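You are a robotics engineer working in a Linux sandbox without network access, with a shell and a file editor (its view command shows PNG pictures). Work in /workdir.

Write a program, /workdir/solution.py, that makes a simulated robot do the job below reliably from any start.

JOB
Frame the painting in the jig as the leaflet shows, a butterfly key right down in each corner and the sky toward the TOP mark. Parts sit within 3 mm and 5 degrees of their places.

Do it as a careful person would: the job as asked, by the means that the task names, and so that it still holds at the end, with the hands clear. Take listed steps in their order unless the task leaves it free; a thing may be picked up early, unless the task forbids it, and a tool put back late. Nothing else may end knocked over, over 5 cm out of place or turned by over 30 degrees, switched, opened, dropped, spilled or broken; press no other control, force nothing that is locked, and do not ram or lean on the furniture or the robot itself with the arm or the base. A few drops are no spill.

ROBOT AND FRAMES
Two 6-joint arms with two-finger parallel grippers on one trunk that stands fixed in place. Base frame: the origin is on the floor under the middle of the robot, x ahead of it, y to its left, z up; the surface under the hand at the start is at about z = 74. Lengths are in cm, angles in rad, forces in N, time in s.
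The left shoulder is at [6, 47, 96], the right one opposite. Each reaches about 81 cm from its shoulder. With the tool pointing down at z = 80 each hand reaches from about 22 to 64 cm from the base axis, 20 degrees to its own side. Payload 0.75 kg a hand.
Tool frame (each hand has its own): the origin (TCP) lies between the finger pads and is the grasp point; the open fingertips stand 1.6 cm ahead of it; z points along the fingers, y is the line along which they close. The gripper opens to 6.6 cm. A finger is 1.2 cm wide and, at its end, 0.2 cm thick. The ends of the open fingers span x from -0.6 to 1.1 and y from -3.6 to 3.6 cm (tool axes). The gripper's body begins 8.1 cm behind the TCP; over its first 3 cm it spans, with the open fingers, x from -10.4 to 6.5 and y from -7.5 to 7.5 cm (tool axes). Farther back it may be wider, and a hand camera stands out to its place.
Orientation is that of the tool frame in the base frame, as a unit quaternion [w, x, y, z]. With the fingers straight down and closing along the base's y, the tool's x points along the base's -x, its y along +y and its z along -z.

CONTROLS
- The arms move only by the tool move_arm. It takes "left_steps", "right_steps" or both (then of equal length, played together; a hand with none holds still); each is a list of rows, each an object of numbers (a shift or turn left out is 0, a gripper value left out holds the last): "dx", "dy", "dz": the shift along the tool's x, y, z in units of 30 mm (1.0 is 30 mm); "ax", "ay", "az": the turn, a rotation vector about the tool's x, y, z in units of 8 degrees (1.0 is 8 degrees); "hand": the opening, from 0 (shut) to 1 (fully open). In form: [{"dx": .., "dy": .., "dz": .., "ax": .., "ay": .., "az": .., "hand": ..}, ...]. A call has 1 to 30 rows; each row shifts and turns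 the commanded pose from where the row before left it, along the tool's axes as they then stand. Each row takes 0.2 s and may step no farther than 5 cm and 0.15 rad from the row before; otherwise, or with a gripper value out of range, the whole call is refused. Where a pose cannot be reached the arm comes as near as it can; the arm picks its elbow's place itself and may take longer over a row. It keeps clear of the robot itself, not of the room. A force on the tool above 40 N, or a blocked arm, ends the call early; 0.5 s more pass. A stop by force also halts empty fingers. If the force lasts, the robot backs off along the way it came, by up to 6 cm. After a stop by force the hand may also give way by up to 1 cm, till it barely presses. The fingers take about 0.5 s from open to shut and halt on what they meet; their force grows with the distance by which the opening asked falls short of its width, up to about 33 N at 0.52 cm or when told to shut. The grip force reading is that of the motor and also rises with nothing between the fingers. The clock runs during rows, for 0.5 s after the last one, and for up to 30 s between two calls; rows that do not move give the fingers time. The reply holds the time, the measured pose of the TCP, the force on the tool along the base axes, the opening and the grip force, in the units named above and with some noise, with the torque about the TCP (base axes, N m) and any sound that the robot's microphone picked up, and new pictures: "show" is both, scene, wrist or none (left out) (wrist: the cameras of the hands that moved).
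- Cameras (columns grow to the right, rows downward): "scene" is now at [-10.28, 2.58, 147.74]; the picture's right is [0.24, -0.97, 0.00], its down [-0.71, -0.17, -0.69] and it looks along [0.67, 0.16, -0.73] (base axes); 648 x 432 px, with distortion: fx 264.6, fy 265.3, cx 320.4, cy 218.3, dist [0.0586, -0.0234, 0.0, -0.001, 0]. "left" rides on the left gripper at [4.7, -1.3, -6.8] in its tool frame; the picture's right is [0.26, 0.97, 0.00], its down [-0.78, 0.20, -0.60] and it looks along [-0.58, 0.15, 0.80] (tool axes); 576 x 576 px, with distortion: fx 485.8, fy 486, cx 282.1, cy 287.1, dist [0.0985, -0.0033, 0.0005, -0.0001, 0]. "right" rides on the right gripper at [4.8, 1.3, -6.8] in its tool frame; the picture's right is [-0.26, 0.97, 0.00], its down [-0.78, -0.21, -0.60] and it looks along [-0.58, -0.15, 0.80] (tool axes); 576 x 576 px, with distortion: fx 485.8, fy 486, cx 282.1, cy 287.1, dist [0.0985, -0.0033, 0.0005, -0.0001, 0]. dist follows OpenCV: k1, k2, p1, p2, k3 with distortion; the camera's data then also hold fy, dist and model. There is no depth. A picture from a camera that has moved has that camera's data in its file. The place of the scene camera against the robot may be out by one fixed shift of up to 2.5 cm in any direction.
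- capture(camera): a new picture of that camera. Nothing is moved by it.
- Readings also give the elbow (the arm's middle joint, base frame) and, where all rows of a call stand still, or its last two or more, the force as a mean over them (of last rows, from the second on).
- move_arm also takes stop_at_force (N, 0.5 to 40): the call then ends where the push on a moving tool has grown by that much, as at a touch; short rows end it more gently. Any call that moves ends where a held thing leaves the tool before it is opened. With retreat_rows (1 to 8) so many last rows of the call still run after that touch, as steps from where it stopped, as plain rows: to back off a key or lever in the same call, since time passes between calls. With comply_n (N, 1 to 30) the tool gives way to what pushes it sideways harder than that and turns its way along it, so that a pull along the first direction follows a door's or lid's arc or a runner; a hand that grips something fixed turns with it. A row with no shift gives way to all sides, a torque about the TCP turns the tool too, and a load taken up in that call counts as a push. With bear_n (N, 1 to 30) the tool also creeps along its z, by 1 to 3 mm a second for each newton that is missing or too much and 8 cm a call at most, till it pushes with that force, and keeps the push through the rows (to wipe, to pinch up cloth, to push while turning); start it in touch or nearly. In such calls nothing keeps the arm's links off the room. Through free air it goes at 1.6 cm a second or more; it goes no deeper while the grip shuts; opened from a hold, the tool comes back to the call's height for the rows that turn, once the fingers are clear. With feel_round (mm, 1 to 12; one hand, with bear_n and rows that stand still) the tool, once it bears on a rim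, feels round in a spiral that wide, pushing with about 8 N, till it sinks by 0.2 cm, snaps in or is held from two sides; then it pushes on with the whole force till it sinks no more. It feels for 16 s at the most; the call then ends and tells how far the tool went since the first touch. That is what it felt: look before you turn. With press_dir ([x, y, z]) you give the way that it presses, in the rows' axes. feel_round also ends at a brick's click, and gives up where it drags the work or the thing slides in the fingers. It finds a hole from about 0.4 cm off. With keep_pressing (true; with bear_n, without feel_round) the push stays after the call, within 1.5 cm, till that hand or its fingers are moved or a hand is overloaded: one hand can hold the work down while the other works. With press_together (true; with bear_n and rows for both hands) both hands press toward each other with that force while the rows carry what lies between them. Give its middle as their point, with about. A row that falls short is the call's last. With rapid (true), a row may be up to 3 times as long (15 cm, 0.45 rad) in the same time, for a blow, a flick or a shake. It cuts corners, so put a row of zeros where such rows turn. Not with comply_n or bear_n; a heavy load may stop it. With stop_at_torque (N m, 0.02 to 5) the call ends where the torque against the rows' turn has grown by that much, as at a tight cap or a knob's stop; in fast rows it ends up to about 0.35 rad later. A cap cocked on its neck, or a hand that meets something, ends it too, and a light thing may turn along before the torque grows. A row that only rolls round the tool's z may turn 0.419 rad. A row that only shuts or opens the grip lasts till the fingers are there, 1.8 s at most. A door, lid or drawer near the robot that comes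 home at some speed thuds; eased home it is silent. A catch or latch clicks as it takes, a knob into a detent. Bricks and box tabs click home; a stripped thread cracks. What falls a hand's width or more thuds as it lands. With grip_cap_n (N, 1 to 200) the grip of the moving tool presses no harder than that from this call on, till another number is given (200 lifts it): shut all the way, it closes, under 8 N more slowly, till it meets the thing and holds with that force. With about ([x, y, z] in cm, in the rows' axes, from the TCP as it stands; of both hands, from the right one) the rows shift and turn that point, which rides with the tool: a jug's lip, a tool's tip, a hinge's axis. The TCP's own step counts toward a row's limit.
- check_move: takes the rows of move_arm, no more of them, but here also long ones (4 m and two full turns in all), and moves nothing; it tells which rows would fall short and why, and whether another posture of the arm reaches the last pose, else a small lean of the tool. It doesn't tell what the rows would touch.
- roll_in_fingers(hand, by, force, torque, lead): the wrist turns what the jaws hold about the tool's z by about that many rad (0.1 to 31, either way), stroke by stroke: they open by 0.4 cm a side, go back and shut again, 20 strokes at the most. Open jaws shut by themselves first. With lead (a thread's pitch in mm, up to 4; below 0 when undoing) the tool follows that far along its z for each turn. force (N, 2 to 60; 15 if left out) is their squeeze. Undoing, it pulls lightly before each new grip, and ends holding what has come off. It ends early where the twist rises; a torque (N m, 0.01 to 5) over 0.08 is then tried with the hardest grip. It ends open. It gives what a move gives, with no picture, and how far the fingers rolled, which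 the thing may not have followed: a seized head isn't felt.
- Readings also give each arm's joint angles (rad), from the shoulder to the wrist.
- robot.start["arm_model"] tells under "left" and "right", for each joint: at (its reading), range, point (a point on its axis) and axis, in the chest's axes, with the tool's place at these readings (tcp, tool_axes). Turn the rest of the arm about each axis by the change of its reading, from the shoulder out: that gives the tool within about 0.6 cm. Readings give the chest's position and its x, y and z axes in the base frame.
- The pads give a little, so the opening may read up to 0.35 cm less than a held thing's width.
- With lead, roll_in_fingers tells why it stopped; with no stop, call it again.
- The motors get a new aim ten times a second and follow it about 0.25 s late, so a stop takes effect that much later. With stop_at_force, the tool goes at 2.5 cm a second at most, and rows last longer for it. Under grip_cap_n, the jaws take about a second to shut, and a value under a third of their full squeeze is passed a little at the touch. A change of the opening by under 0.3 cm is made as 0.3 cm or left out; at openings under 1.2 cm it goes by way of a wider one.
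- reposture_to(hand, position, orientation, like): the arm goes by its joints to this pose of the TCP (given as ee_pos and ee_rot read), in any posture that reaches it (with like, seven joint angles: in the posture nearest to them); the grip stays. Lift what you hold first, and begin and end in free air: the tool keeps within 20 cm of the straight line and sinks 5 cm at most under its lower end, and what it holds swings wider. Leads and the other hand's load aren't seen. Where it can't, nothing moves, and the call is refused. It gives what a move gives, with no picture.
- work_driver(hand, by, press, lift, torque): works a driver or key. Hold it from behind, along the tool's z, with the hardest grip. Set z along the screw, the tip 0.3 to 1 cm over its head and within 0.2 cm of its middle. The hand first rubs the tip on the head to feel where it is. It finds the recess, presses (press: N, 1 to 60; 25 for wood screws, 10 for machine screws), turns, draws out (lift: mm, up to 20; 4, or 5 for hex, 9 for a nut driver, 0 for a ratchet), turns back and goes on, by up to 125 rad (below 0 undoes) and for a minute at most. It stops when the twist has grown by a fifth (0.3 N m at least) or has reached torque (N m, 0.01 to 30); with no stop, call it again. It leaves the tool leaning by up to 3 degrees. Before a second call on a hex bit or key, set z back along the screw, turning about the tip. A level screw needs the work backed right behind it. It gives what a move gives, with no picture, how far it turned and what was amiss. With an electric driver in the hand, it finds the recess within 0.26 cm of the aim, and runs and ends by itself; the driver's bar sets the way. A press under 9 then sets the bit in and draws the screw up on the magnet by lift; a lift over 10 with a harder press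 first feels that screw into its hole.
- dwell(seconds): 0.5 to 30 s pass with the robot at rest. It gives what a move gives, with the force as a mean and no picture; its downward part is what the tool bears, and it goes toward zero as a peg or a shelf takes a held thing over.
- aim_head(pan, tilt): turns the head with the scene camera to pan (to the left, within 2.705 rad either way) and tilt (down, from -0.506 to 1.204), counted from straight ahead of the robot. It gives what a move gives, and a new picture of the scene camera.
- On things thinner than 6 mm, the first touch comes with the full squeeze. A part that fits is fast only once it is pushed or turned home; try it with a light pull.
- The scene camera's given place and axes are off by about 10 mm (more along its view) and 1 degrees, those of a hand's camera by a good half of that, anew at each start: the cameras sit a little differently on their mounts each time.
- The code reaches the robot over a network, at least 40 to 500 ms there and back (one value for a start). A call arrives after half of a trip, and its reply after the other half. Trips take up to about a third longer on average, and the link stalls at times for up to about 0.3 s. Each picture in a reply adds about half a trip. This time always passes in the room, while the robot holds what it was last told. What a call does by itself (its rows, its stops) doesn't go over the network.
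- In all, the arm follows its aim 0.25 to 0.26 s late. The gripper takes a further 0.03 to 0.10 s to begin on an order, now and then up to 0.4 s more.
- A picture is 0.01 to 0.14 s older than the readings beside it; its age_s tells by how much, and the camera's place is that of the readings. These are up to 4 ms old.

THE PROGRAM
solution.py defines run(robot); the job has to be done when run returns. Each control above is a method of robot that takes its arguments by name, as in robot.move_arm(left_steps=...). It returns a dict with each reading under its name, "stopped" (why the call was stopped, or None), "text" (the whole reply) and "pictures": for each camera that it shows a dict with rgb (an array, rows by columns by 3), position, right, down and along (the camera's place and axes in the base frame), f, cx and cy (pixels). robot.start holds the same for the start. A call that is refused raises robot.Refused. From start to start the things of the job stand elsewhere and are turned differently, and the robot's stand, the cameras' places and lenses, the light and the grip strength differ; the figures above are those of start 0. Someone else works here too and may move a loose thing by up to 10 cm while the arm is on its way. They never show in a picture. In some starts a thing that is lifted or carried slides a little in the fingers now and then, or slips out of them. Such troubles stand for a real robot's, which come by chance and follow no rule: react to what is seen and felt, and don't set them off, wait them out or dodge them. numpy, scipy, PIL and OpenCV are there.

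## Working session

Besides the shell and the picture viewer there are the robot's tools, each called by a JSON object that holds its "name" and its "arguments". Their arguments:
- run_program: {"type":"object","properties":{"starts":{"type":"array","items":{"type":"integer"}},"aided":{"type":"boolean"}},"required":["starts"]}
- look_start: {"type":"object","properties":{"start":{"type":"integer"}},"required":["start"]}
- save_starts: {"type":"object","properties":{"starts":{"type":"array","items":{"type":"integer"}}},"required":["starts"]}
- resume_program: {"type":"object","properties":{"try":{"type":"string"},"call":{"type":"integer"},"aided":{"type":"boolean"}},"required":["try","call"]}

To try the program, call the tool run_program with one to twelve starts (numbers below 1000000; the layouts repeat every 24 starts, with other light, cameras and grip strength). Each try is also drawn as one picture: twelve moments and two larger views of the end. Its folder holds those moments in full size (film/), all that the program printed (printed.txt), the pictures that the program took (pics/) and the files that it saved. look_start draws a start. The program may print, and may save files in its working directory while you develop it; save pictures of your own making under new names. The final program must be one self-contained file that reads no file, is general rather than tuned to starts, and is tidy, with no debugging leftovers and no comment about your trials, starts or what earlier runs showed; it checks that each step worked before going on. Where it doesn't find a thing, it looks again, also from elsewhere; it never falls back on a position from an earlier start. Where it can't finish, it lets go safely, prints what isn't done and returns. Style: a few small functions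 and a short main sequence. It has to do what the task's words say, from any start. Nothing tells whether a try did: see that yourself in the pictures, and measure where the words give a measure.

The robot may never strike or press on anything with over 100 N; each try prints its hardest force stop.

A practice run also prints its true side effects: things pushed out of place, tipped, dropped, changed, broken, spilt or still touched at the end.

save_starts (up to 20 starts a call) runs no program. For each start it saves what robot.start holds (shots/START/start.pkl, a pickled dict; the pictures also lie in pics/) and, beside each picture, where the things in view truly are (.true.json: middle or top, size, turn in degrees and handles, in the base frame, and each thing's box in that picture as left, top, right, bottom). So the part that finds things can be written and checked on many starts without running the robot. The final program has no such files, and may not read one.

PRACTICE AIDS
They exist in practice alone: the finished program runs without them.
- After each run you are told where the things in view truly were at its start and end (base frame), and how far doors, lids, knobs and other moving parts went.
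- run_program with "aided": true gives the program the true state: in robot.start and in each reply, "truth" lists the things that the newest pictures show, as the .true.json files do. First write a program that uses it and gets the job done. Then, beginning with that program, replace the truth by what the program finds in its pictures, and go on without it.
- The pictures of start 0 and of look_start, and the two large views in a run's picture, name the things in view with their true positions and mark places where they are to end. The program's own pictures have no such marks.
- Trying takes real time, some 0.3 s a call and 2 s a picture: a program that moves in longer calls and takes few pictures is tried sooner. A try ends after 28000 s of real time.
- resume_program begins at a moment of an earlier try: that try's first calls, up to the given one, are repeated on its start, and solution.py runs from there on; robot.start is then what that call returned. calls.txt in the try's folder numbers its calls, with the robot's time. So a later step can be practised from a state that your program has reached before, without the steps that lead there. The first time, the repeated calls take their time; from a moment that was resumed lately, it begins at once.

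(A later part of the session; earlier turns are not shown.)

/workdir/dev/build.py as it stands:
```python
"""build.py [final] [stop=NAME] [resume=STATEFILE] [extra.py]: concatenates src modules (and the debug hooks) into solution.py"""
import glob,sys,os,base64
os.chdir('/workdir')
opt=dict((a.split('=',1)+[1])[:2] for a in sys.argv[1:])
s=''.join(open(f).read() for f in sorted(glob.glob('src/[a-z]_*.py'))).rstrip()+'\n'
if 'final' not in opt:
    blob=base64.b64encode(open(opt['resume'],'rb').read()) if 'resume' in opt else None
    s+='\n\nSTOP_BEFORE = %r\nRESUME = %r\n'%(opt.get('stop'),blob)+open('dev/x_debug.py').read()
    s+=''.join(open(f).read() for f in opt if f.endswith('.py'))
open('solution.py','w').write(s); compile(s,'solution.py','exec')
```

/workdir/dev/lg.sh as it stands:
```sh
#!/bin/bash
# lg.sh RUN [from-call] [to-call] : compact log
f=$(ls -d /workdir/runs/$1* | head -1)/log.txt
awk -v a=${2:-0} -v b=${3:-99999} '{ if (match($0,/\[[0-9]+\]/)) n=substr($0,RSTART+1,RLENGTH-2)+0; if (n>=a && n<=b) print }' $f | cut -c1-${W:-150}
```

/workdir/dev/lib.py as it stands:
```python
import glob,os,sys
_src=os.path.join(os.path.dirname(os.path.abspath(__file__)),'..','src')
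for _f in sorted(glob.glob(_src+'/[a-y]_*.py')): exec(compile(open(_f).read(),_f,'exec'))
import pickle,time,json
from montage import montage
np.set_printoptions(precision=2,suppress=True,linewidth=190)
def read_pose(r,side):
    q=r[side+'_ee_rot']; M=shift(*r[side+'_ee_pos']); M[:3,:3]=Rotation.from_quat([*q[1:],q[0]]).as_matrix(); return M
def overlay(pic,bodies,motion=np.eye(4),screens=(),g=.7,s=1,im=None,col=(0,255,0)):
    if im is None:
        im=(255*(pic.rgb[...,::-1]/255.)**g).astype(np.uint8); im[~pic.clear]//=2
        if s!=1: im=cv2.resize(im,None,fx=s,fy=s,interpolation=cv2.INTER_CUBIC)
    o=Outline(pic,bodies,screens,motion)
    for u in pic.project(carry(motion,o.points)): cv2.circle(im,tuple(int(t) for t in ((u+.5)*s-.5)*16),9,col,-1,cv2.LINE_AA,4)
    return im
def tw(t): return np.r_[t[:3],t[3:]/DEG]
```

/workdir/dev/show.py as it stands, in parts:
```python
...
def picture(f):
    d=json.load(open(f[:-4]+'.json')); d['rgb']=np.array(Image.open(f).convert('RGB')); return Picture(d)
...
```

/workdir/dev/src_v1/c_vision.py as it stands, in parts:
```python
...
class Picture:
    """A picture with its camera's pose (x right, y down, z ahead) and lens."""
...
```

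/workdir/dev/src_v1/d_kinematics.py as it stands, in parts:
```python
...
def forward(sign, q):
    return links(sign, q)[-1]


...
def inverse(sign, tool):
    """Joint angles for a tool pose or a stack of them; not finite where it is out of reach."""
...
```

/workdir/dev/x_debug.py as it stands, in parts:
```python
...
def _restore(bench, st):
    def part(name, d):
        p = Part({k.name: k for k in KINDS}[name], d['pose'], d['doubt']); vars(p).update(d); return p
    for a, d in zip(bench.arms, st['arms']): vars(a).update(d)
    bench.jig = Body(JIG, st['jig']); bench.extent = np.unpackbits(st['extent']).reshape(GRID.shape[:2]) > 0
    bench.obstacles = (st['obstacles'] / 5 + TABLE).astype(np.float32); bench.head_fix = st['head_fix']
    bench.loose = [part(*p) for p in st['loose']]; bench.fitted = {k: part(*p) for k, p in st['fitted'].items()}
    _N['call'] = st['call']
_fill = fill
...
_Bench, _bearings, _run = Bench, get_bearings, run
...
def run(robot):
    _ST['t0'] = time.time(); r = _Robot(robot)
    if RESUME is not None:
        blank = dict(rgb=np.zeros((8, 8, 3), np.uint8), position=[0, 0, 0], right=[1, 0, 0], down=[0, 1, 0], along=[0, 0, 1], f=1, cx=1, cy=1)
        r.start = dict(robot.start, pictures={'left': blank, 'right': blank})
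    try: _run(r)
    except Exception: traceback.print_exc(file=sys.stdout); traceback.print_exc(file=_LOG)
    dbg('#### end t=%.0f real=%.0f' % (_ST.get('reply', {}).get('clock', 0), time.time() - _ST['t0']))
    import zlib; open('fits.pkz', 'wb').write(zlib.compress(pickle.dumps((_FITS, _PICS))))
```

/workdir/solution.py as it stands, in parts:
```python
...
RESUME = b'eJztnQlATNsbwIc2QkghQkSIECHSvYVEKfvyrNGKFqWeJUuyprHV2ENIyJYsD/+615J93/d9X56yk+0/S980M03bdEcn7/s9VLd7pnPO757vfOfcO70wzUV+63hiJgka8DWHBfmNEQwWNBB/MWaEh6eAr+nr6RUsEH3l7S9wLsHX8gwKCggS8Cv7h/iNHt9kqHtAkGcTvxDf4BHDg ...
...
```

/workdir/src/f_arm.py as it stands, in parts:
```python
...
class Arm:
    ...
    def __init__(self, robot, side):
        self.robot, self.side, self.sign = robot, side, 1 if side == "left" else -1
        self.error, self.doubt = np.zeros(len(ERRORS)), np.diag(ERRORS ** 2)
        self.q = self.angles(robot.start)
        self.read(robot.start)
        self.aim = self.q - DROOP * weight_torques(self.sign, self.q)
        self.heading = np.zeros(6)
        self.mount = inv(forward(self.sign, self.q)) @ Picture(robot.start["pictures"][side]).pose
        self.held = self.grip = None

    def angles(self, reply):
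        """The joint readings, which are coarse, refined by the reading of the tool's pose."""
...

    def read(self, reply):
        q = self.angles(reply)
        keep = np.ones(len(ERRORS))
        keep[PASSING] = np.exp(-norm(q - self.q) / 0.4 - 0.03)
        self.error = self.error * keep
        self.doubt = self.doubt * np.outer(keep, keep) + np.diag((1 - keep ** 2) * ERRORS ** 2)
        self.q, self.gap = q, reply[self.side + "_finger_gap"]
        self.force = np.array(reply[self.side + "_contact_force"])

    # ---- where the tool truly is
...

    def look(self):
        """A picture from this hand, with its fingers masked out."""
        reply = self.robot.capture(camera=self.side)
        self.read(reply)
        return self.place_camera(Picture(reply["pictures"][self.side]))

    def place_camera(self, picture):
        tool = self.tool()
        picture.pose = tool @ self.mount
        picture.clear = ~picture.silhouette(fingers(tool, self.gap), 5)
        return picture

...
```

```bash
cd /workdir; W=125 dev/lg.sh 020 282 | grep -v "=spot\|=align R \|=align K.* s0.[0-3]\|stands_out\|check_part True\|fingers_to\|=route" | head -120
```

```text
(no output)
```

```bash
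cd /workdir; python3 - <<'E'
p='src/f_arm.py'; s=open(p).read()
s=s.replace('''        self.mount = inv(forward(self.sign, self.q)) @ Picture(robot.start["pictures"][side]).pose
''','''        self.mount = self.given_mount = inv(forward(self.sign, self.q)) @ self.capture().pose
''')
s=s.replace('''    def read(self, reply):
        q = self.angles(reply)
        keep''','''    def read(self, reply):
        self.track(self.angles(reply))
        self.gap, self.force = reply[self.side + "_finger_gap"], np.array(reply[self.side + "_contact_force"])

    def track(self, q):
        keep''')
s=s.replace('''        self.q, self.gap = q, reply[self.side + "_finger_gap"]
        self.force = np.array(reply[self.side + "_contact_force"])
''','''        self.q = q
''')
s=s.replace('''    def look(self):''','''    def capture(self):
        return Picture(self.robot.capture(camera=self.side)["pictures"][self.side])

    def look(self):''')
s=s.replace('''        reply = self.robot.capture(camera=self.side)
        self.read(reply)
        return self.place_camera(Picture(reply["pictures"][self.side]))
''','''        picture = self.capture()
        self.track(inverse(self.sign, picture.pose @ inv(self.given_mount)))
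        return self.place_camera(picture)
''')
s=s.replace('''        self.q = self.angles(robot.start)
        self.read(robot.start)
''','''        reply = robot.dwell(seconds=0.5)
        self.q = self.angles(reply)
        self.read(reply)
''')
open(p,'w').write(s)
p='dev/x_debug.py'; s=open(p).read()
s=s.replace("_N['call'] = st['call']","_N['call'] += st['call']")
a=s.index("    if RESUME is not None:\n        blank"); b=s.index("    try: _run(r)")
s=s[:a]+s[b:]
open(p,'w').write(s)
E
python3 dev/build.py resume=runs/014_start12/state_275.pkz stop="bottom right"
```

```text
(no output)
```

{"name": "resume_program", "arguments": {"try": "014_start12", "call": 275}}

```text
start 12: the program ran to its end; ended at 954 s after 309 calls; force stops 0; side effects: none; picture: runs/021_start12/film.png
truly, at the start (base frame, cm): walnut rail middle [30.1, 24.8, 74.9], turned 8.0 degrees; butterfly key middle [57.7, -1.5, 74.8], turned 54.0 degrees; walnut rail middle [29.5, 35.1, 74.9], turned 14.0 degrees; butterfly key middle [48.6, -18.4, 74.8], turned -110.0 degrees; walnut rail middle [36.3, 47.3, 74.9], turned 5.0 degrees; butterfly key middle [52.7, -7.0, 74.8], turned 71.0 degrees; walnut rail middle [49.0, 31.3, 74.9], turned -124.0 degrees; butterfly key middle [51.7, -26.0, 74.8], turned 60.0 degrees; barn panel middle [32.5, -25.0, 75.0], turned -44.0 degrees; spruce panel middle [34.6, -12.6, 75.0], turned -102.0 degrees; floor slat middle [30.7, 54.3, 74.7], turned -1.0 degrees; floor slat middle [30.7, 60.9, 74.7], turned 1.0 degrees; carrier end middle [46.0, 60.5, 81.5], turned -180.0 degrees; floor slat middle [30.7, 67.5, 74.7], turned 0.0 degrees
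truly, at the end (base frame, cm): walnut rail middle [47.2, 8.2, 76.1], turned 90.0 degrees; butterfly key middle [57.7, -1.5, 74.8], turned 54.0 degrees; walnut rail middle [40.2, 15.0, 76.1], turned 180.0 degrees; butterfly key middle [47.9, 0.6, 76.6], turned -135.0 degrees; walnut rail middle [40.3, 1.2, 76.1], turned 0.0 degrees; butterfly key middle [52.7, -7.0, 74.8], turned 71.0 degrees; walnut rail middle [33.2, 8.2, 76.1], turned -90.0 degrees; butterfly key middle [47.8, 36.4, 74.8], turned -119.0 degrees; barn panel middle [32.5, -25.0, 75.0], turned -44.0 degrees; spruce panel middle [34.6, -12.6, 75.0], turned -102.0 degrees; floor slat middle [30.7, 54.3, 74.7], turned -1.0 degrees; floor slat middle [30.7, 60.9, 74.7], turned 1.0 degrees; carrier end middle [46.0, 60.5, 81.5], turned -180.0 degrees; floor slat middle [30.7, 67.5, 74.7], turned 0.0 degrees; bit holder middle [26.7, 75.5, 74.8], turned 0.0 degrees; handle key middle [28.1, 84.2, 77.3], turned 0.0 degrees
top right key: the key does not go in
top right key: it does not sit right
Stopped: the top right key could not be fitted
```

```bash
cd /workdir; W=125 dev/lg.sh 021 286 | grep -v "=spot\|=align R \|=align K.* s0.[0-3]\|stands_out\|check_part True\|fingers_to\|=route" | head -120
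```

```text
  [286] =align JRRRR pic286 s0.00 n0 d[0. 0. 0.] r[0. 0. 0.]
    [286] =align K pic286 s0.71 n75 d[ 0.15  0.51 -0.02] r[0.2 0.1 9.4]
    [286] =align K pic286 s0.72 n73 d[ 0.15  0.5  -0.01] r[  0.2   0.1 -20.4]
    [286] =align K pic286 s0.72 n73 d[ 0.19 -0.09  0.  ] r[ 0.   0.1 29.3]
    [286] =align K pic286 s0.73 n69 d[ 0.19 -0.09  0.  ] r[ 0.1  0.1 -0.3]
    [286] =align K pic286 s0.72 n71 d[ 0.19 -0.09  0.01] r[  0.1   0.1 -30.2]
[286] =inspect b?[ 33.2 -25.2] k?[47.  52.4] s?[ 35.2 -13.2] k[ 49.6 -18.9] k[ 52.6 -26.5]
[286] inspect [47.  52.4 74.7]
[286] =inspect b?[ 33.2 -25.2] k?[47.  52.4] s?[ 35.2 -13.2] k[ 49.6 -18.9] k[ 52.6 -26.5]
[286] pick right key (49.55 -18.90 74.00 y69.6 t0.0) tilt 20 x 0.1 w 1.0
  [288] =align JRRRR pic288 s0.70 n390 d[ 0.25 -0.35  0.01] r[ 0.1 -0.3 -0.2]
    [288] =align K pic288 s0.67 n94 d[-0.15 -0.04  0.04] r[-0.  -0.   0.4]
  [290] =to r 4.0 off [ 0.18 -0.21 -0.2 ] [-0.5 -0.3  0.1] F[-3. -2.  1.]
  [291] =align JRRRR pic291 s0.71 n397 d[ 0.02 -0.08  0.03] r[-0.   0.  -0.1]
    [291] =align K pic291 s0.64 n120 d[-0.01 -0.01  0.06] r[-0.  -0.  -0.1]
  [293] =to r 1.4 off [-0.02  0.06 -0.02] [-0.1  0.1 -0.3] F[-3. -3.  1.]
  [293] on r 1.4 off [-0.02  0.06 -0.02] [-0.1  0.1 -0.3] F[-3. -3.  1.]
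  [294] =on r 0.0 off [ 0.02 -0.04 -0.04] [-0.   0.2 -0.3] F[-4. -4.  1.]
[296] put top right key (48.79 -0.16 75.80 y44.4 t0.0)
  [297] =align K pic297 s0.64 n72 d[ 0.04 -0.04  0.14] r[-2.3 -0.2  1.6]
  [297] =align JRRRR pic297 s0.00 n0 d[0. 0. 0.] r[0. 0. 0.]
  [299] =align K pic299 s0.72 n71 d[-0.02 -0.02  0.  ] r[-0.5 -0.2  0.2]
  [299] =align JRRRR pic299 s0.53 n819 d[ 0.11  0.25 -0.05] r[ 0.3 -0.5  0.1]
  [300] =to r 2.1 off [-0.01  0.11 -0.34] [ 0.  -0.1  0.3] F[-0.  1.  2.]
  [301] =align K pic301 s0.79 n72 d[ 0.   -0.01  0.  ] r[-0.3 -0.2 -0.1]
  [301] =align JRRRR pic301 s0.57 n709 d[ 0.02  0.03 -0.02] r[-0.3  0.  -0.2]
  [302] =to r 0.9 off [-0.04 -0.01 -0.04] [-0.3 -0.3  0.1] F[1. 2. 3.]
  [303] =align K pic303 s0.83 n73 d[-0.01 -0.01  0.01] r[-0.2 -0.1 -0.1]
  [303] =align JRRRR pic303 s0.55 n666 d[ 0.02 -0.02 -0.04] r[-0.2  0.  -0.1]
  [303] on r 0.9 off [-0.04 -0.05 -0.05] [-0.6 -0.5  0.1] F[1. 2. 3.]
  [304] =on r 0.0 off [0.15 0.19 0.84] [ 0.  -0.8  0. ] F[-0. -0.  6.]
  [306] =to r 0.9 off [-0.08  0.05  0.14] [0.1 0.2 0.1] F[1. 2. 2.]
  [307] =align K pic307 s0.82 n72 d[-0.   -0.01 -0.01] r[-0.5  0.3 -0. ]
  [307] =align JRRRR pic307 s0.42 n675 d[ 0.01 -0.03  0.08] r[-0.5  0.2 -0.1]
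  [309] =to r 0.9 off [ 0.04 -0.04 -0.09] [-0.   0.2 -0. ] F[1. 2. 3.]
  [310] =align K pic310 s0.83 n71 d[-0.   -0.01  0.  ] r[-0.2 -0.1 -0.1]
  [310] =align JRRRR pic310 s0.42 n666 d[0.05 0.07 0.04] r[ 0.1  0.2 -0.3]
  [312] =to r 0.9 off [0.04 0.02 0.09] [ 0.2 -0.2 -0.1] F[-1.  0.  2.]
  [313] =align K pic313 s0.82 n71 d[-0.  0. -0.] r[ 0.1  0.  -0. ]
  [313] =align JRRRR pic313 s0.50 n672 d[ 0.04  0.04 -0.05] r[-0.3  0.1 -0.3]
  [313] on r 0.9 off [ 0.04 -0.01  0.07] [ 0.1 -0.2 -0. ] F[-1.  0.  2.]
  [314] =on r 0.0 off [0.28 0.22 0.82] [ 0.9 -0.8 -0.2] F[-1. -0.  8.]
  [316] =to r 0.9 off [-0.07 -0.07 -0.08] [-0.3  0.2 -0.1] F[-1.  0.  3.]
  [317] =align K pic317 s0.80 n70 d[-0.   -0.01 -0.  ] r[-0.2  0.1 -0. ]
  [317] =align JRRRR pic317 s0.47 n679 d[ 0.04  0.04 -0.03] r[-0.3  0.2 -0.3]
  [319] =to r 0.9 off [0.02 0.08 0.14] [ 0.3 -0.  -0.2] F[1. 1. 2.]
  [320] =align K pic320 s0.83 n71 d[ 0.  0. -0.] r[ 0. -0.  0.]
  [320] =align JRRRR pic320 s0.50 n680 d[ 0.05  0.05 -0.13] r[-0.1 -0.5 -0.3]
  [320] on r 0.9 off [0.05 0.08 0.15] [0.2 0.  0.4] F[1. 1. 2.]
  [321] =on r 0.0 off [0.33 0.3  0.85] [ 0.9 -0.5  0.4] F[-2. -2.  9.]
  [323] =to r 0.9 off [ 0.04 -0.09  0.04] [-0. -0.  0.] F[1. 1. 2.]
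  [324] =align K pic324 s0.82 n70 d[-0.01 -0.01  0.01] r[-0.1  0.1 -0. ]
  [324] =align JRRRR pic324 s0.49 n659 d[ 0.    0.02 -0.03] r[-0.1 -0.2 -0.1]
  [326] =to r 0.9 off [ 0.01  0.01 -0.03] [ 0.2 -0.2 -0.3] F[ 0. -1.  3.]
  [327] =align K pic327 s0.81 n71 d[ 0.01  0.   -0.01] r[ 0.1 -0.  -0. ]
  [327] =align JRRRR pic327 s0.53 n670 d[ 0.04  0.01 -0.02] r[-0.  -0.1 -0. ]
  [327] on r 0.9 off [ 0.01  0.   -0.08] [ 0.2 -0.2 -0.2] F[ 0. -1.  3.]
  [328] =on r 0.0 off [0.2  0.24 0.84] [ 0.8 -0.6 -0.3] F[-3. -3.  9.]
  [330] =to r 0.9 off [ 0.03  0.04 -0.  ] [-0.1  0.2  0.2] F[1. 2. 2.]
  [331] =align K pic331 s0.83 n71 d[ 0. -0. -0.] r[-0. -0. -0.]
  [331] =align JRRRR pic331 s0.53 n670 d[-0.01 -0.    0.01] r[ 0.1 -0.1  0.1]
  [331] on r 0.9 off [ 0.02 -0.   -0.02] [-0.2  0.2  0.2] F[1. 2. 2.]
  [332] =on r 0.0 off [0.26 0.28 0.84] [ 0.6 -0.4  0.1] F[-1. -0.  8.]
  [334] =to r 0.9 off [-0.06  0.06 -0.06] [ 0.1 -0.2  0.1] F[-1.  1.  3.]
  [335] =align K pic335 s0.83 n71 d[ 0. -0. -0.] r[ 0.   0.  -0.1]
  [335] =align JRRRR pic335 s0.48 n669 d[ 0.01  0.02 -0.  ] r[-0.1 -0.  -0.1]
  [335] on r 0.9 off [-0.03  0.01 -0.1 ] [ 0.  -0.2 -0. ] F[-1.  1.  3.]
  [336] =on r 0.0 off [0.11 0.2  0.75] [ 0.4 -0.5 -0.2] F[-2. -1.  6.]
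  [338] =to r 0.9 off [-0.02 -0.04  0.08] [-0.3  0.1 -0.2] F[1. 1. 2.]
  [339] =align K pic339 s0.83 n66 d[-0. -0.  0.] r[ 0.1 -0.1 -0.1]
  [339] =align JRRRR pic339 s0.52 n673 d[-0.    0.01  0.02] r[ 0. -0. -0.]
  [339] on r 0.9 off [-0.   -0.09  0.05] [-0.3 -0.  -0.1] F[1. 1. 2.]
  [340] =on r 0.0 off [0.27 0.22 0.82] [ 0.6 -0.8 -0.1] F[-0. -0. 10.]
  [342] =to r 0.9 off [ 0.03  0.01 -0.04] [ 0.5 -0.   0.3] F[2. 0. 1.]
  [343] =align K pic343 s0.81 n67 d[-0.01 -0.01 -0.  ] r[-0.2  0.3 -0.1]
  [343] =align JRRRR pic343 s0.50 n670 d[ 0.02  0.   -0.03] r[-0.3  0.  -0.2]
  [343] on r 0.9 off [ 0.06 -0.06 -0.07] [0.2 0.2 0.2] F[2. 0. 1.]
  [344] =on r 0.0 off [0.2  0.11 0.81] [ 0.3 -0.3  0. ] F[-3. -3.  8.]
  [346] =to r 0.9 off [-0.04 -0.01 -0.01] [-0.6  0.1  0. ] F[-0.  0.  1.]
  [347] =align K pic347 s0.81 n67 d[-0.01 -0.    0.  ] r[-0.   0.1  0. ]
  [347] =align JRRRR pic347 s0.48 n674 d[ 0.01  0.05 -0.02] r[-0.3 -0.  -0.2]
  [347] on r 0.9 off [-0.02 -0.07 -0.05] [-0.7  0.1 -0. ] F[-0.  0.  1.]
  [348] =on r 0.0 off [0.21 0.21 0.79] [ 0.2 -0.5 -0.1] F[-0. -0.  7.]
  [350] =to r 0.9 off [0.07 0.05 0.08] [ 0.1 -0.2 -0. ] F[-0.  1.  2.]
  [351] =align K pic351 s0.82 n66 d[-0.  0. -0.] r[0.1 0.  0. ]
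  [351] =align JRRRR pic351 s0.51 n688 d[ 0.04  0.   -0.01] r[-0.1 -0.  -0.2]
  [351] on r 0.9 off [0.07 0.04 0.06] [ 0.1 -0.2  0.1] F[-0.  1.  2.]
  [352] =on r 0.0 off [0.18 0.22 0.8 ] [ 0.6 -0.5 -0. ] F[-3. -2.  8.]
  [353] TROUBLE the key does not go in
[353] put table (45.00 -6.00 74.00 y0.0 t0.0)
  [354] =align K pic354 s0.76 n67 d[ 0.01  0.01 -0.01] r[0.2 0.  0.1]
  [354] =align JRRRR pic354 s0.55 n846 d[-0.02  0.04 -0.01] r[ 0.  -0.1  0.1]
  [356] =align K pic356 s0.72 n69 d[ 0.08 -0.02 -0.07] r[-0.5 -2.5 -0. ]
  [356] =align JRRRR pic356 s0.57 n525 d[-0.04  0.05  0.01] r[ 0.1 -0.3 -0. ]
  [358] =to r 2.2 off [ 0.12 -0.03 -0.32] [-0.2  0.1 -0. ] F[-4. -4.  2.]
  [359] =align K pic359 s0.72 n67 d[ 0.01 -0.01 -0.01] r[-0.2 -0.2 -0.1]
  [359] =align JRRRR pic359 s0.50 n415 d[ 0.   -0.03  0.05] r[ 0.1 -0.1 -0. ]
  [361] =to r 1.0 off [ 0.02 -0.02  0.03] [ 0.1 -0.4  0.1] F[-4. -4.  1.]
  [362] =align K pic362 s0.74 n66 d[-0.  0.  0.] r[-0.1  0.  -0.1]
  [362] =align JRRRR pic362 s0.57 n324 d[-0.06 -0.02 -0.01] r[-0.2 -0.2 -0. ]
  [362] on r 1.0 off [ 0.04 -0.01  0.05] [ 0.  -0.5  0. ] F[-4. -4.  1.]
  [363] =on r 0.0 off [ 0.11  0.02 -0.04] [ 0.3 -0.3 -0.1] F[-4. -4.  3.]
  [363] let_go (45.12 -5.97 73.96 y-0.1 t0.4)
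[365] inspect [47.  52.4 74.7]
[365] =inspect b?[ 33.2 -25.2] k?[47.  52.4] s?[ 35.2 -13.2] k[ 52.6 -26.5] k[45.1 -6. ]
[365] pick right key (45.12 -5.97 73.96 y-0.1 t0.4) tilt 20 x 0.1 w 1.0
  [367] =align JRRRR pic367 s0.65 n453 d[-0.    0.11 -0.01] r[ 0.5 -0.3  0.2]
    [367] =align K pic367 s0.67 n95 d[ 0.01 -0.05 -0.  ] r[ 0.  -0.  -1.7]
  [368] =to r 4.0 off [-0.07  0.1  -0.32] [0.1 0.1 0.6] F[-4. -5.  0.]
  [369] =align JRRRR pic369 s0.61 n386 d[-0.03 -0.03 -0.02] r[-0.2 -0.1 -0.1]
    [369] =align K pic369 s0.65 n120 d[-0.02  0.    0.01] r[ 0.  -0.  -0.1]
  [370] =to r 1.4 off [0.04 0.02 0.02] [-0.1 -0.2  0.1] F[-4. -4.  0.]
  [370] on r 1.4 off [0.04 0.02 0.02] [-0.1 -0.2  0.1] F[-4. -4.  0.]
  [371] =on r 0.0 off [ 0.07  0.06 -0.07] [-0.3 -0.2  0.2] F[-4. -4.  1.]
[373] put top right key (48.87 0.01 75.80 y45.0 t0.0)
  [374] =align JRRRR pic374 s0.59 n459 d[0.03 0.04 0.02] r[-0.1 -0.1 -0.1]
  [376] =align JRRRR pic376 s0.60 n763 d[ 0.03  0.05 -0.08] r[ 0.2 -0.2  0.1]
  [377] =to r 2.1 off [-0.01  0.04 -0.4 ] [-0.2 -0.   0.5] F[2. 1. 2.]
  [378] =align JRRRR pic378 s0.52 n688 d[ 0.03 -0.01 -0.01] r[-0. -0. -0.]
  [380] =to r 0.9 off [-0.02  0.02 -0.04] [ 0.1 -0.  -0.2] F[-0.  2.  1.]
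```

```bash
cd /workdir; python3 dev/show.py 021 299 303 331 351 s=1.25 cols=2 c=250 w=K
```

```text
(no output)
```

View /workdir/dev/m.png

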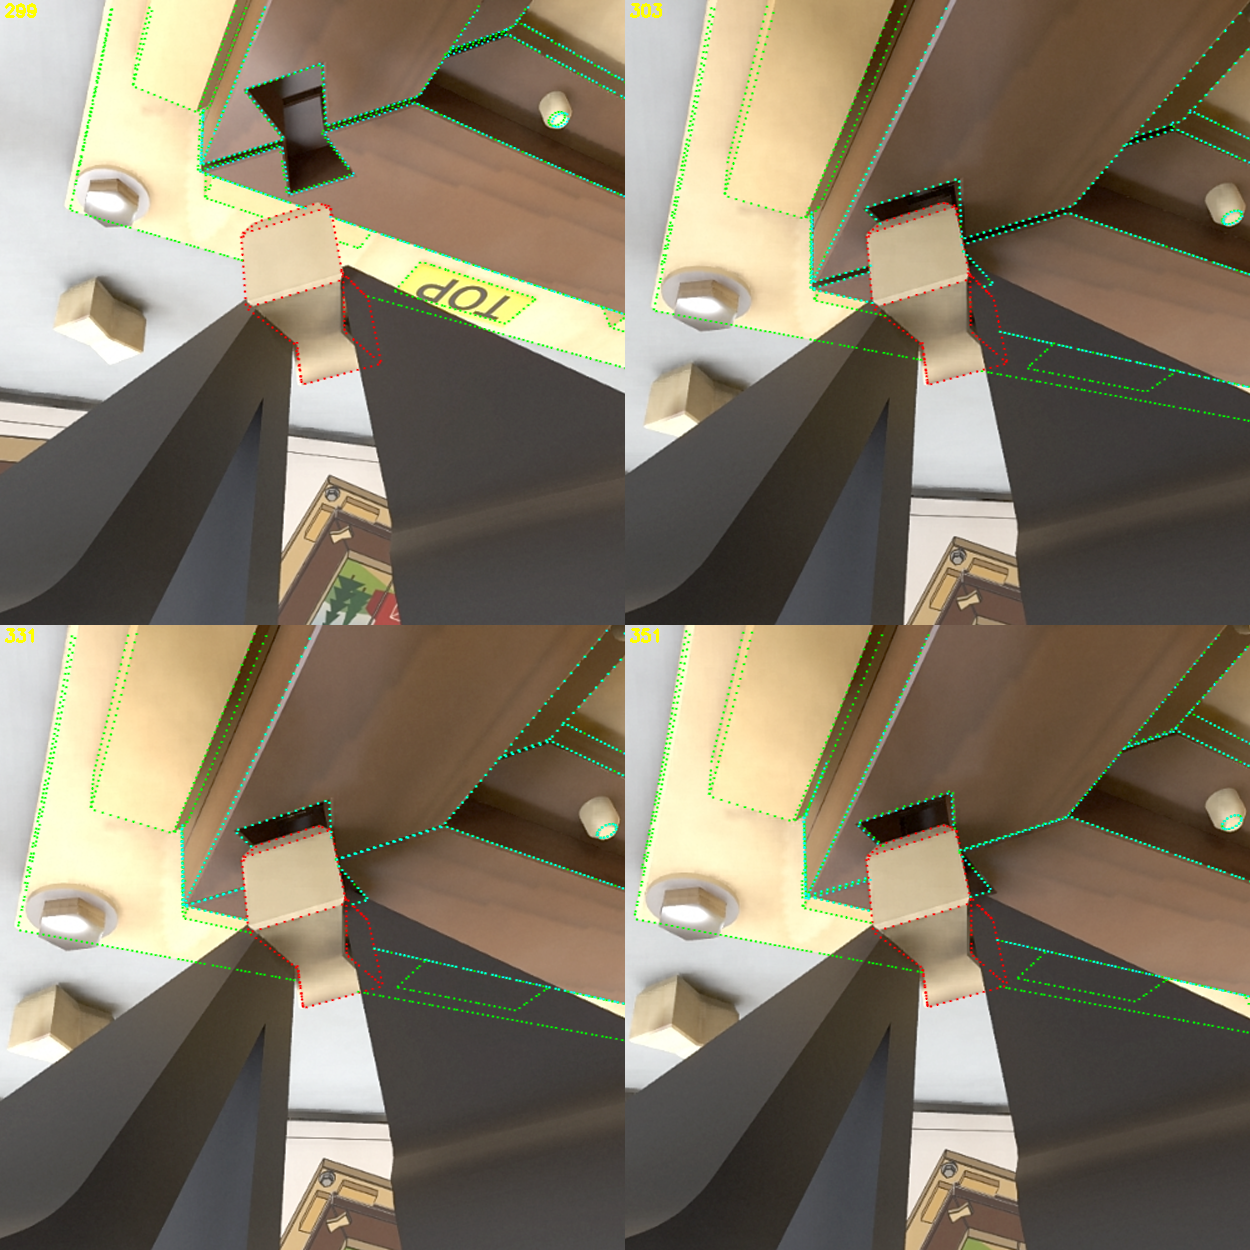

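```bash
cd /workdir; ls; wc -l src/*.py dev/*.py; ls runs | tail -30
```

```text
dev
pics
runs
shots
solution.py
src
start0
    76 src/a_geometry.py
   149 src/b_shapes.py
   215 src/c_vision.py
    66 src/d_kinematics.py
    90 src/e_finding.py
   262 src/f_arm.py
    70 src/g_maps.py
   172 src/h_bench.py
   214 src/i_plan.py
   146 src/j_search.py
   206 src/k_skills.py
    43 src/z_main.py
    34 dev/base.py
    10 dev/build.py
    27 dev/cam.py
    13 dev/crop.py
    20 dev/fing.py
    48 dev/fing2.py
    35 dev/kin.py
    16 dev/lib.py
   130 dev/meas.py
    15 dev/montage.py
    32 dev/show.py
     9 dev/t_bare.py
     9 dev/t_cls.py
    29 dev/t_col.py
    23 dev/t_fine.py
    10 dev/t_fine2.py
     7 dev/t_fine3.py
     8 dev/t_fine4.py
    14 dev/t_fine5.py
    18 dev/t_fine6.py
     8 dev/t_fine7.py
    10 dev/t_gap.py
    10 dev/t_ident.py
    21 dev/t_ident2.py
    24 dev/t_jig.py
    24 dev/t_kin.py
    12 dev/t_mount.py
    22 dev/t_obst.py
    32 dev/t_plan.py
    22 dev/t_spot.py
    21 dev/t_spot2.py
     9 dev/t_step.py
    12 dev/t_top.py
    92 dev/x_debug.py
    16 dev/x_fine.py
    56 dev/x_ident.py
  2607 total
002_start1
004_start0
005_start12
006_start12
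006_start36
007_start1
007_start2
007_start3
008_start12
009_start12
010_start12
011_start12
012_start12
013_start12
014_start12
015_start12
016_start12
017_start12
018_start12
019_start12
020_start12
021_start12
```

```bash
cd /workdir; cat src/a_geometry.py src/b_shapes.py
```

```text
"""Frame a two-panel painting in a jig: four mitred rails, four butterfly keys, two panels.

Lengths are in cm and angles in rad. A pose is a 4 x 4 matrix in the base frame.
"""
import itertools
from collections import namedtuple

import cv2
import numpy as np
from numpy.linalg import inv, norm
from scipy.spatial import ConvexHull
from scipy.spatial.transform import Rotation

DEG = np.pi / 180
TABLE = 74.0
RANDOM = np.random.default_rng(1)


# ---------------------------------------------------------------- poses

def shift(x=0.0, y=0.0, z=0.0):
    pose = np.eye(4)
    pose[:3, 3] = x, y, z
    return pose


def turn(axis, angle):
    """Pose (or stack of poses) turned about axis 0, 1 or 2."""
    angle = np.asarray(angle, float)
    pose = np.broadcast_to(np.eye(4), angle.shape + (4, 4)).copy()
    i, j = (axis + 1) % 3, (axis + 2) % 3
    pose[..., i, i] = pose[..., j, j] = np.cos(angle)
    pose[..., j, i], pose[..., i, j] = np.sin(angle), -np.sin(angle)
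    return pose


def planar(x, y, z, yaw):
    return shift(x, y, z) @ turn(2, yaw)


def yaw_of(pose):
    return np.arctan2(pose[1, 0], pose[0, 0])


def wrap(angle, period=2 * np.pi):
    return (angle + period / 2) % period - period / 2


def carry(pose, points):
    """Points taken from a pose's frame into its parent's."""
    return np.asarray(points, float) @ pose[:3, :3].T + pose[:3, 3]


def screw(twist, centre=np.zeros(3)):
    """The motion that shifts `centre` by twist[:3] and turns about it by twist[3:]."""
    pose = np.eye(4)
    pose[:3, :3] = Rotation.from_rotvec(twist[3:]).as_matrix()
    pose[:3, 3] = twist[:3] + centre - pose[:3, :3] @ centre
    return pose


def between(start, end):
    """Shift and rotation vector, in the base axes, from one pose to another."""
    rotation = Rotation.from_matrix(end[:3, :3] @ start[:3, :3].T)
    return np.r_[end[:3, 3] - start[:3, 3], rotation.as_rotvec()]


def wobble(pose, shifts, turns):
    """Twists about the base origin: typical shifts along, and turns about, a pose's axes."""
    axes = pose[:3, :3].T
    moves = np.c_[axes * np.reshape(shifts, (-1, 1)), np.zeros((3, 3))]
    spins = axes * np.reshape(turns, (-1, 1))
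    modes = np.r_[moves, np.c_[np.cross(pose[:3, 3], spins), spins]]
    return modes[norm(modes, axis=1) > 0]


# ---------------------------------------------------------------- shapes

class Shape:
    """Visible edges, sampled every millimetre, and the convex solids that hide them."""

    def __init__(self, edges, solids):
        points, tangents = [], []
        for a, b in edges:
            n = max(2, int(norm(b - a) / 0.1))
            points.append(a + np.outer((np.arange(n) + 0.5) / n, b - a))
            tangents.append(np.tile((b - a) / norm(b - a), (n, 1)))
        self.points, self.tangents = np.concatenate(points), np.concatenate(tangents)
        self.solids = solids
        self.planes = [np.unique(ConvexHull(s).equations.round(5), axis=0) for s in solids]
        self.radius = norm(np.concatenate(solids), axis=1).max()

    def hides(self, eye, points):
        """Which points lie behind the shape as seen from the eye (all in the shape's frame)."""
        hidden = np.zeros(len(points), bool)
        for planes in self.planes:
            a = planes[:, :3] @ eye + planes[:, 3] + 0.02
            b = points @ planes[:, :3].T + planes[:, 3] + 0.02
            t = a / np.where(a == b, 1e-9, a - b)
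            enter = np.where(a > 0, np.where(b <= 0, t, 1), 0).max(1)
            leave = np.where((a <= 0) & (b > 0), t, 1).min(1)
            hidden |= enter < leave
        return hidden

    def gap(self, points):
        """Rough signed distance of points from the shape."""
        return np.min([(points @ p[:, :3].T + p[:, 3]).max(-1) for p in self.planes], axis=0)


Body = namedtuple("Body", "shape pose")


def level(outline, z):
    return np.array([(x, y, z) for x, y in outline], float)


def prism(outline, low, high):
    return np.r_[level(outline, low), level(outline, high)]


def ring(corners):
    return list(zip(corners, np.roll(corners, -1, axis=0)))


def oblong(x0, x1, y0, y1):
    return [(x0, y0), (x1, y0), (x1, y1), (x0, y1)]


def box_edges(outline, low, high):
    foot, top = level(outline, low), level(outline, high)
    return ring(foot) + ring(top) + list(zip(foot, top))


HALF = 9.05
RAIL_TOP, RAIL_FACE, LEDGE_TOP, RAIL_WIDTH = 1.8, 3.0, 0.8, 4.3
SOCKET_FLOOR, SOCKET_FROM_TIP = 0.6, 2.1
KEY_HEIGHT, PANEL_HEIGHT, PLATE, BLOCK_TOP = 1.6, 2.0, 1.2, 0.8


def rail_shape():
    """Origin under the middle of the outer face; x along the rail, y toward its ledge."""
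    tip = np.array([HALF, 0.0])
    along, into = np.array([-1, 1]) / np.sqrt(2), np.array([-1, -1]) / np.sqrt(2)
    socket = [tip + along * (SOCKET_FROM_TIP + s) + into * d
              for s, d in ((-0.41, 0), (-0.70, 1.135), (0.70, 1.135), (0.41, 0))]
    end = [tip, *socket, np.array([HALF - RAIL_FACE, RAIL_FACE])]
    knee = np.array([HALF - RAIL_WIDTH, RAIL_WIDTH])
    flip = np.array([-1, 1])
    foot = [tip, knee, knee * flip, tip * flip]
    ledge = level([end[-1], knee, knee * flip, end[-1] * flip], LEDGE_TOP)
    edges = ring(level(end + [p * flip for p in end[::-1]], RAIL_TOP - 0.015))
    edges += ring(level(foot, 0)) + ring(ledge)[:3]
    solids = [prism(foot, 0, SOCKET_FLOOR),
              prism([end[-1], knee, knee * flip, end[-1] * flip], 0, LEDGE_TOP),
              prism([socket[2], socket[3], end[-1], end[-1] * flip, socket[3] * flip,
                     socket[2] * flip], 0, RAIL_TOP),
              prism([(socket[1][0], 0), socket[1], socket[2], socket[2] * flip,
                     socket[1] * flip, (-socket[1][0], 0)], 0, RAIL_TOP),
              prism(oblong(-6, 6, 0, RAIL_FACE), 0, RAIL_TOP)]
    for side in (1, flip):
        edges += [prism([tip * side], 0, RAIL_TOP), prism([knee * side], 0, LEDGE_TOP)]
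        solids.append(prism(np.array([tip, socket[0], socket[1], (socket[1][0], 0)]) * side,
                            0, RAIL_TOP))
        pin = np.array([3.0, 3.65]) * side
        around = np.array([(np.cos(a), np.sin(a)) for a in np.arange(8) * np.pi / 4])
        edges += ring(level(pin + 0.16 * around, 1.38))
        solids.append(np.r_[prism(pin + 0.3 * around, 0.7, 1.2), level(pin + 0.15 * around, 1.38)])
    return Shape(edges, solids)


def key_shape():
    """Origin under the waist; x from end to end. The foot is chamfered."""
    def bow(inset, z):
        half, waist = 1.085 - inset, 0.36 - 1.03 * inset
        wing = waist + 0.266 * half
        return level([(half, wing), (0, waist), (-half, wing),
                      (-half, -wing), (0, -waist), (half, -wing)], z)
    sole, low, top = bow(0.16, 0), bow(0, 0.31), bow(0, KEY_HEIGHT - 0.01)
    edges = ring(sole) + ring(low) + ring(top)
    edges += [pair for i in (0, 2, 3, 5) for pair in ((sole[i], low[i]), (low[i], top[i]))]
    return Shape(edges, [np.r_[sole[i], low[i], top[i]] for i in ([0, 1, 4, 5], [1, 2, 3, 4])])


def panel_shape():
    """Origin under the middle; x toward the sky."""
    outline = oblong(-5.95, 5.95, -2.925, 2.925)
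    return Shape(box_edges(outline, 0, PANEL_HEIGHT), [prism(outline, 0, PANEL_HEIGHT)])


def jig_shape():
    """Origin on the plate in the middle of the frame; x toward the TOP mark."""
    plate = oblong(-11.1, 12.9, -11.1, 11.1)
    edges = ring(level(plate, 0)) + ring(level(plate, -PLATE))
    edges += ring(level(oblong(11.0, 12.4, -2.19, 2.19), 0))
    solids = [prism(plate, -PLATE, 0)]
    section = [(9.12, 0), (9.12, 0.5), (9.34, BLOCK_TOP), (10.54, BLOCK_TOP), (10.54, 0)]
    for quarter, side in itertools.product(range(4), (1, -1)):
        a, b = (carry(turn(2, quarter * np.pi / 2), [(x, side * y, z) for x, z in section])
                for y in (4.58, 8.58))
        edges += ring(a) + ring(b) + list(zip(a, b))
        solids.append(np.r_[a, b])
    return Shape(edges, solids)


TIP = np.array([0.37, 0.0, 1.6])


def finger_shape():
    """The finger on the tool's +y side when shut, in the tool frame."""
    near, far, back = (0.87, 0, 1.61), (-0.13, 0, 1.59), (0.87, 0.152, 1.61)
    roots = [(1.855, 0.527, -3.475), (-1.925, 0.492, -3.54), (1.9, 2.404, -3.475), (-1.925, 2.4, -3.54)]
    edges = np.array([(near, far), (near, back), (near, roots[0]), (far, roots[1]),
                      (back, roots[2]), ((0.244, 0.178, -0.153), (0.898, 0.527, -3.49))])
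    blade = [near, far, back, (-0.13, 0.152, 1.59), *roots]
    heel = [*roots, *((x, y, z) for x, z in ((3.6, -4.85), (3.6, -5.8), (-2.2, -5.8)) for y in (0.55, 2.9))]
    return Shape(edges, [np.array(blade), np.array(heel)])


RAIL, KEY, PANEL, JIG, FINGER = rail_shape(), key_shape(), panel_shape(), jig_shape(), finger_shape()


def fingers(tool, gap):
    return [Body(FINGER, tool @ np.diag([1, side, 1, 1]) @ shift(y=gap / 2)) for side in (1, -1)]
```

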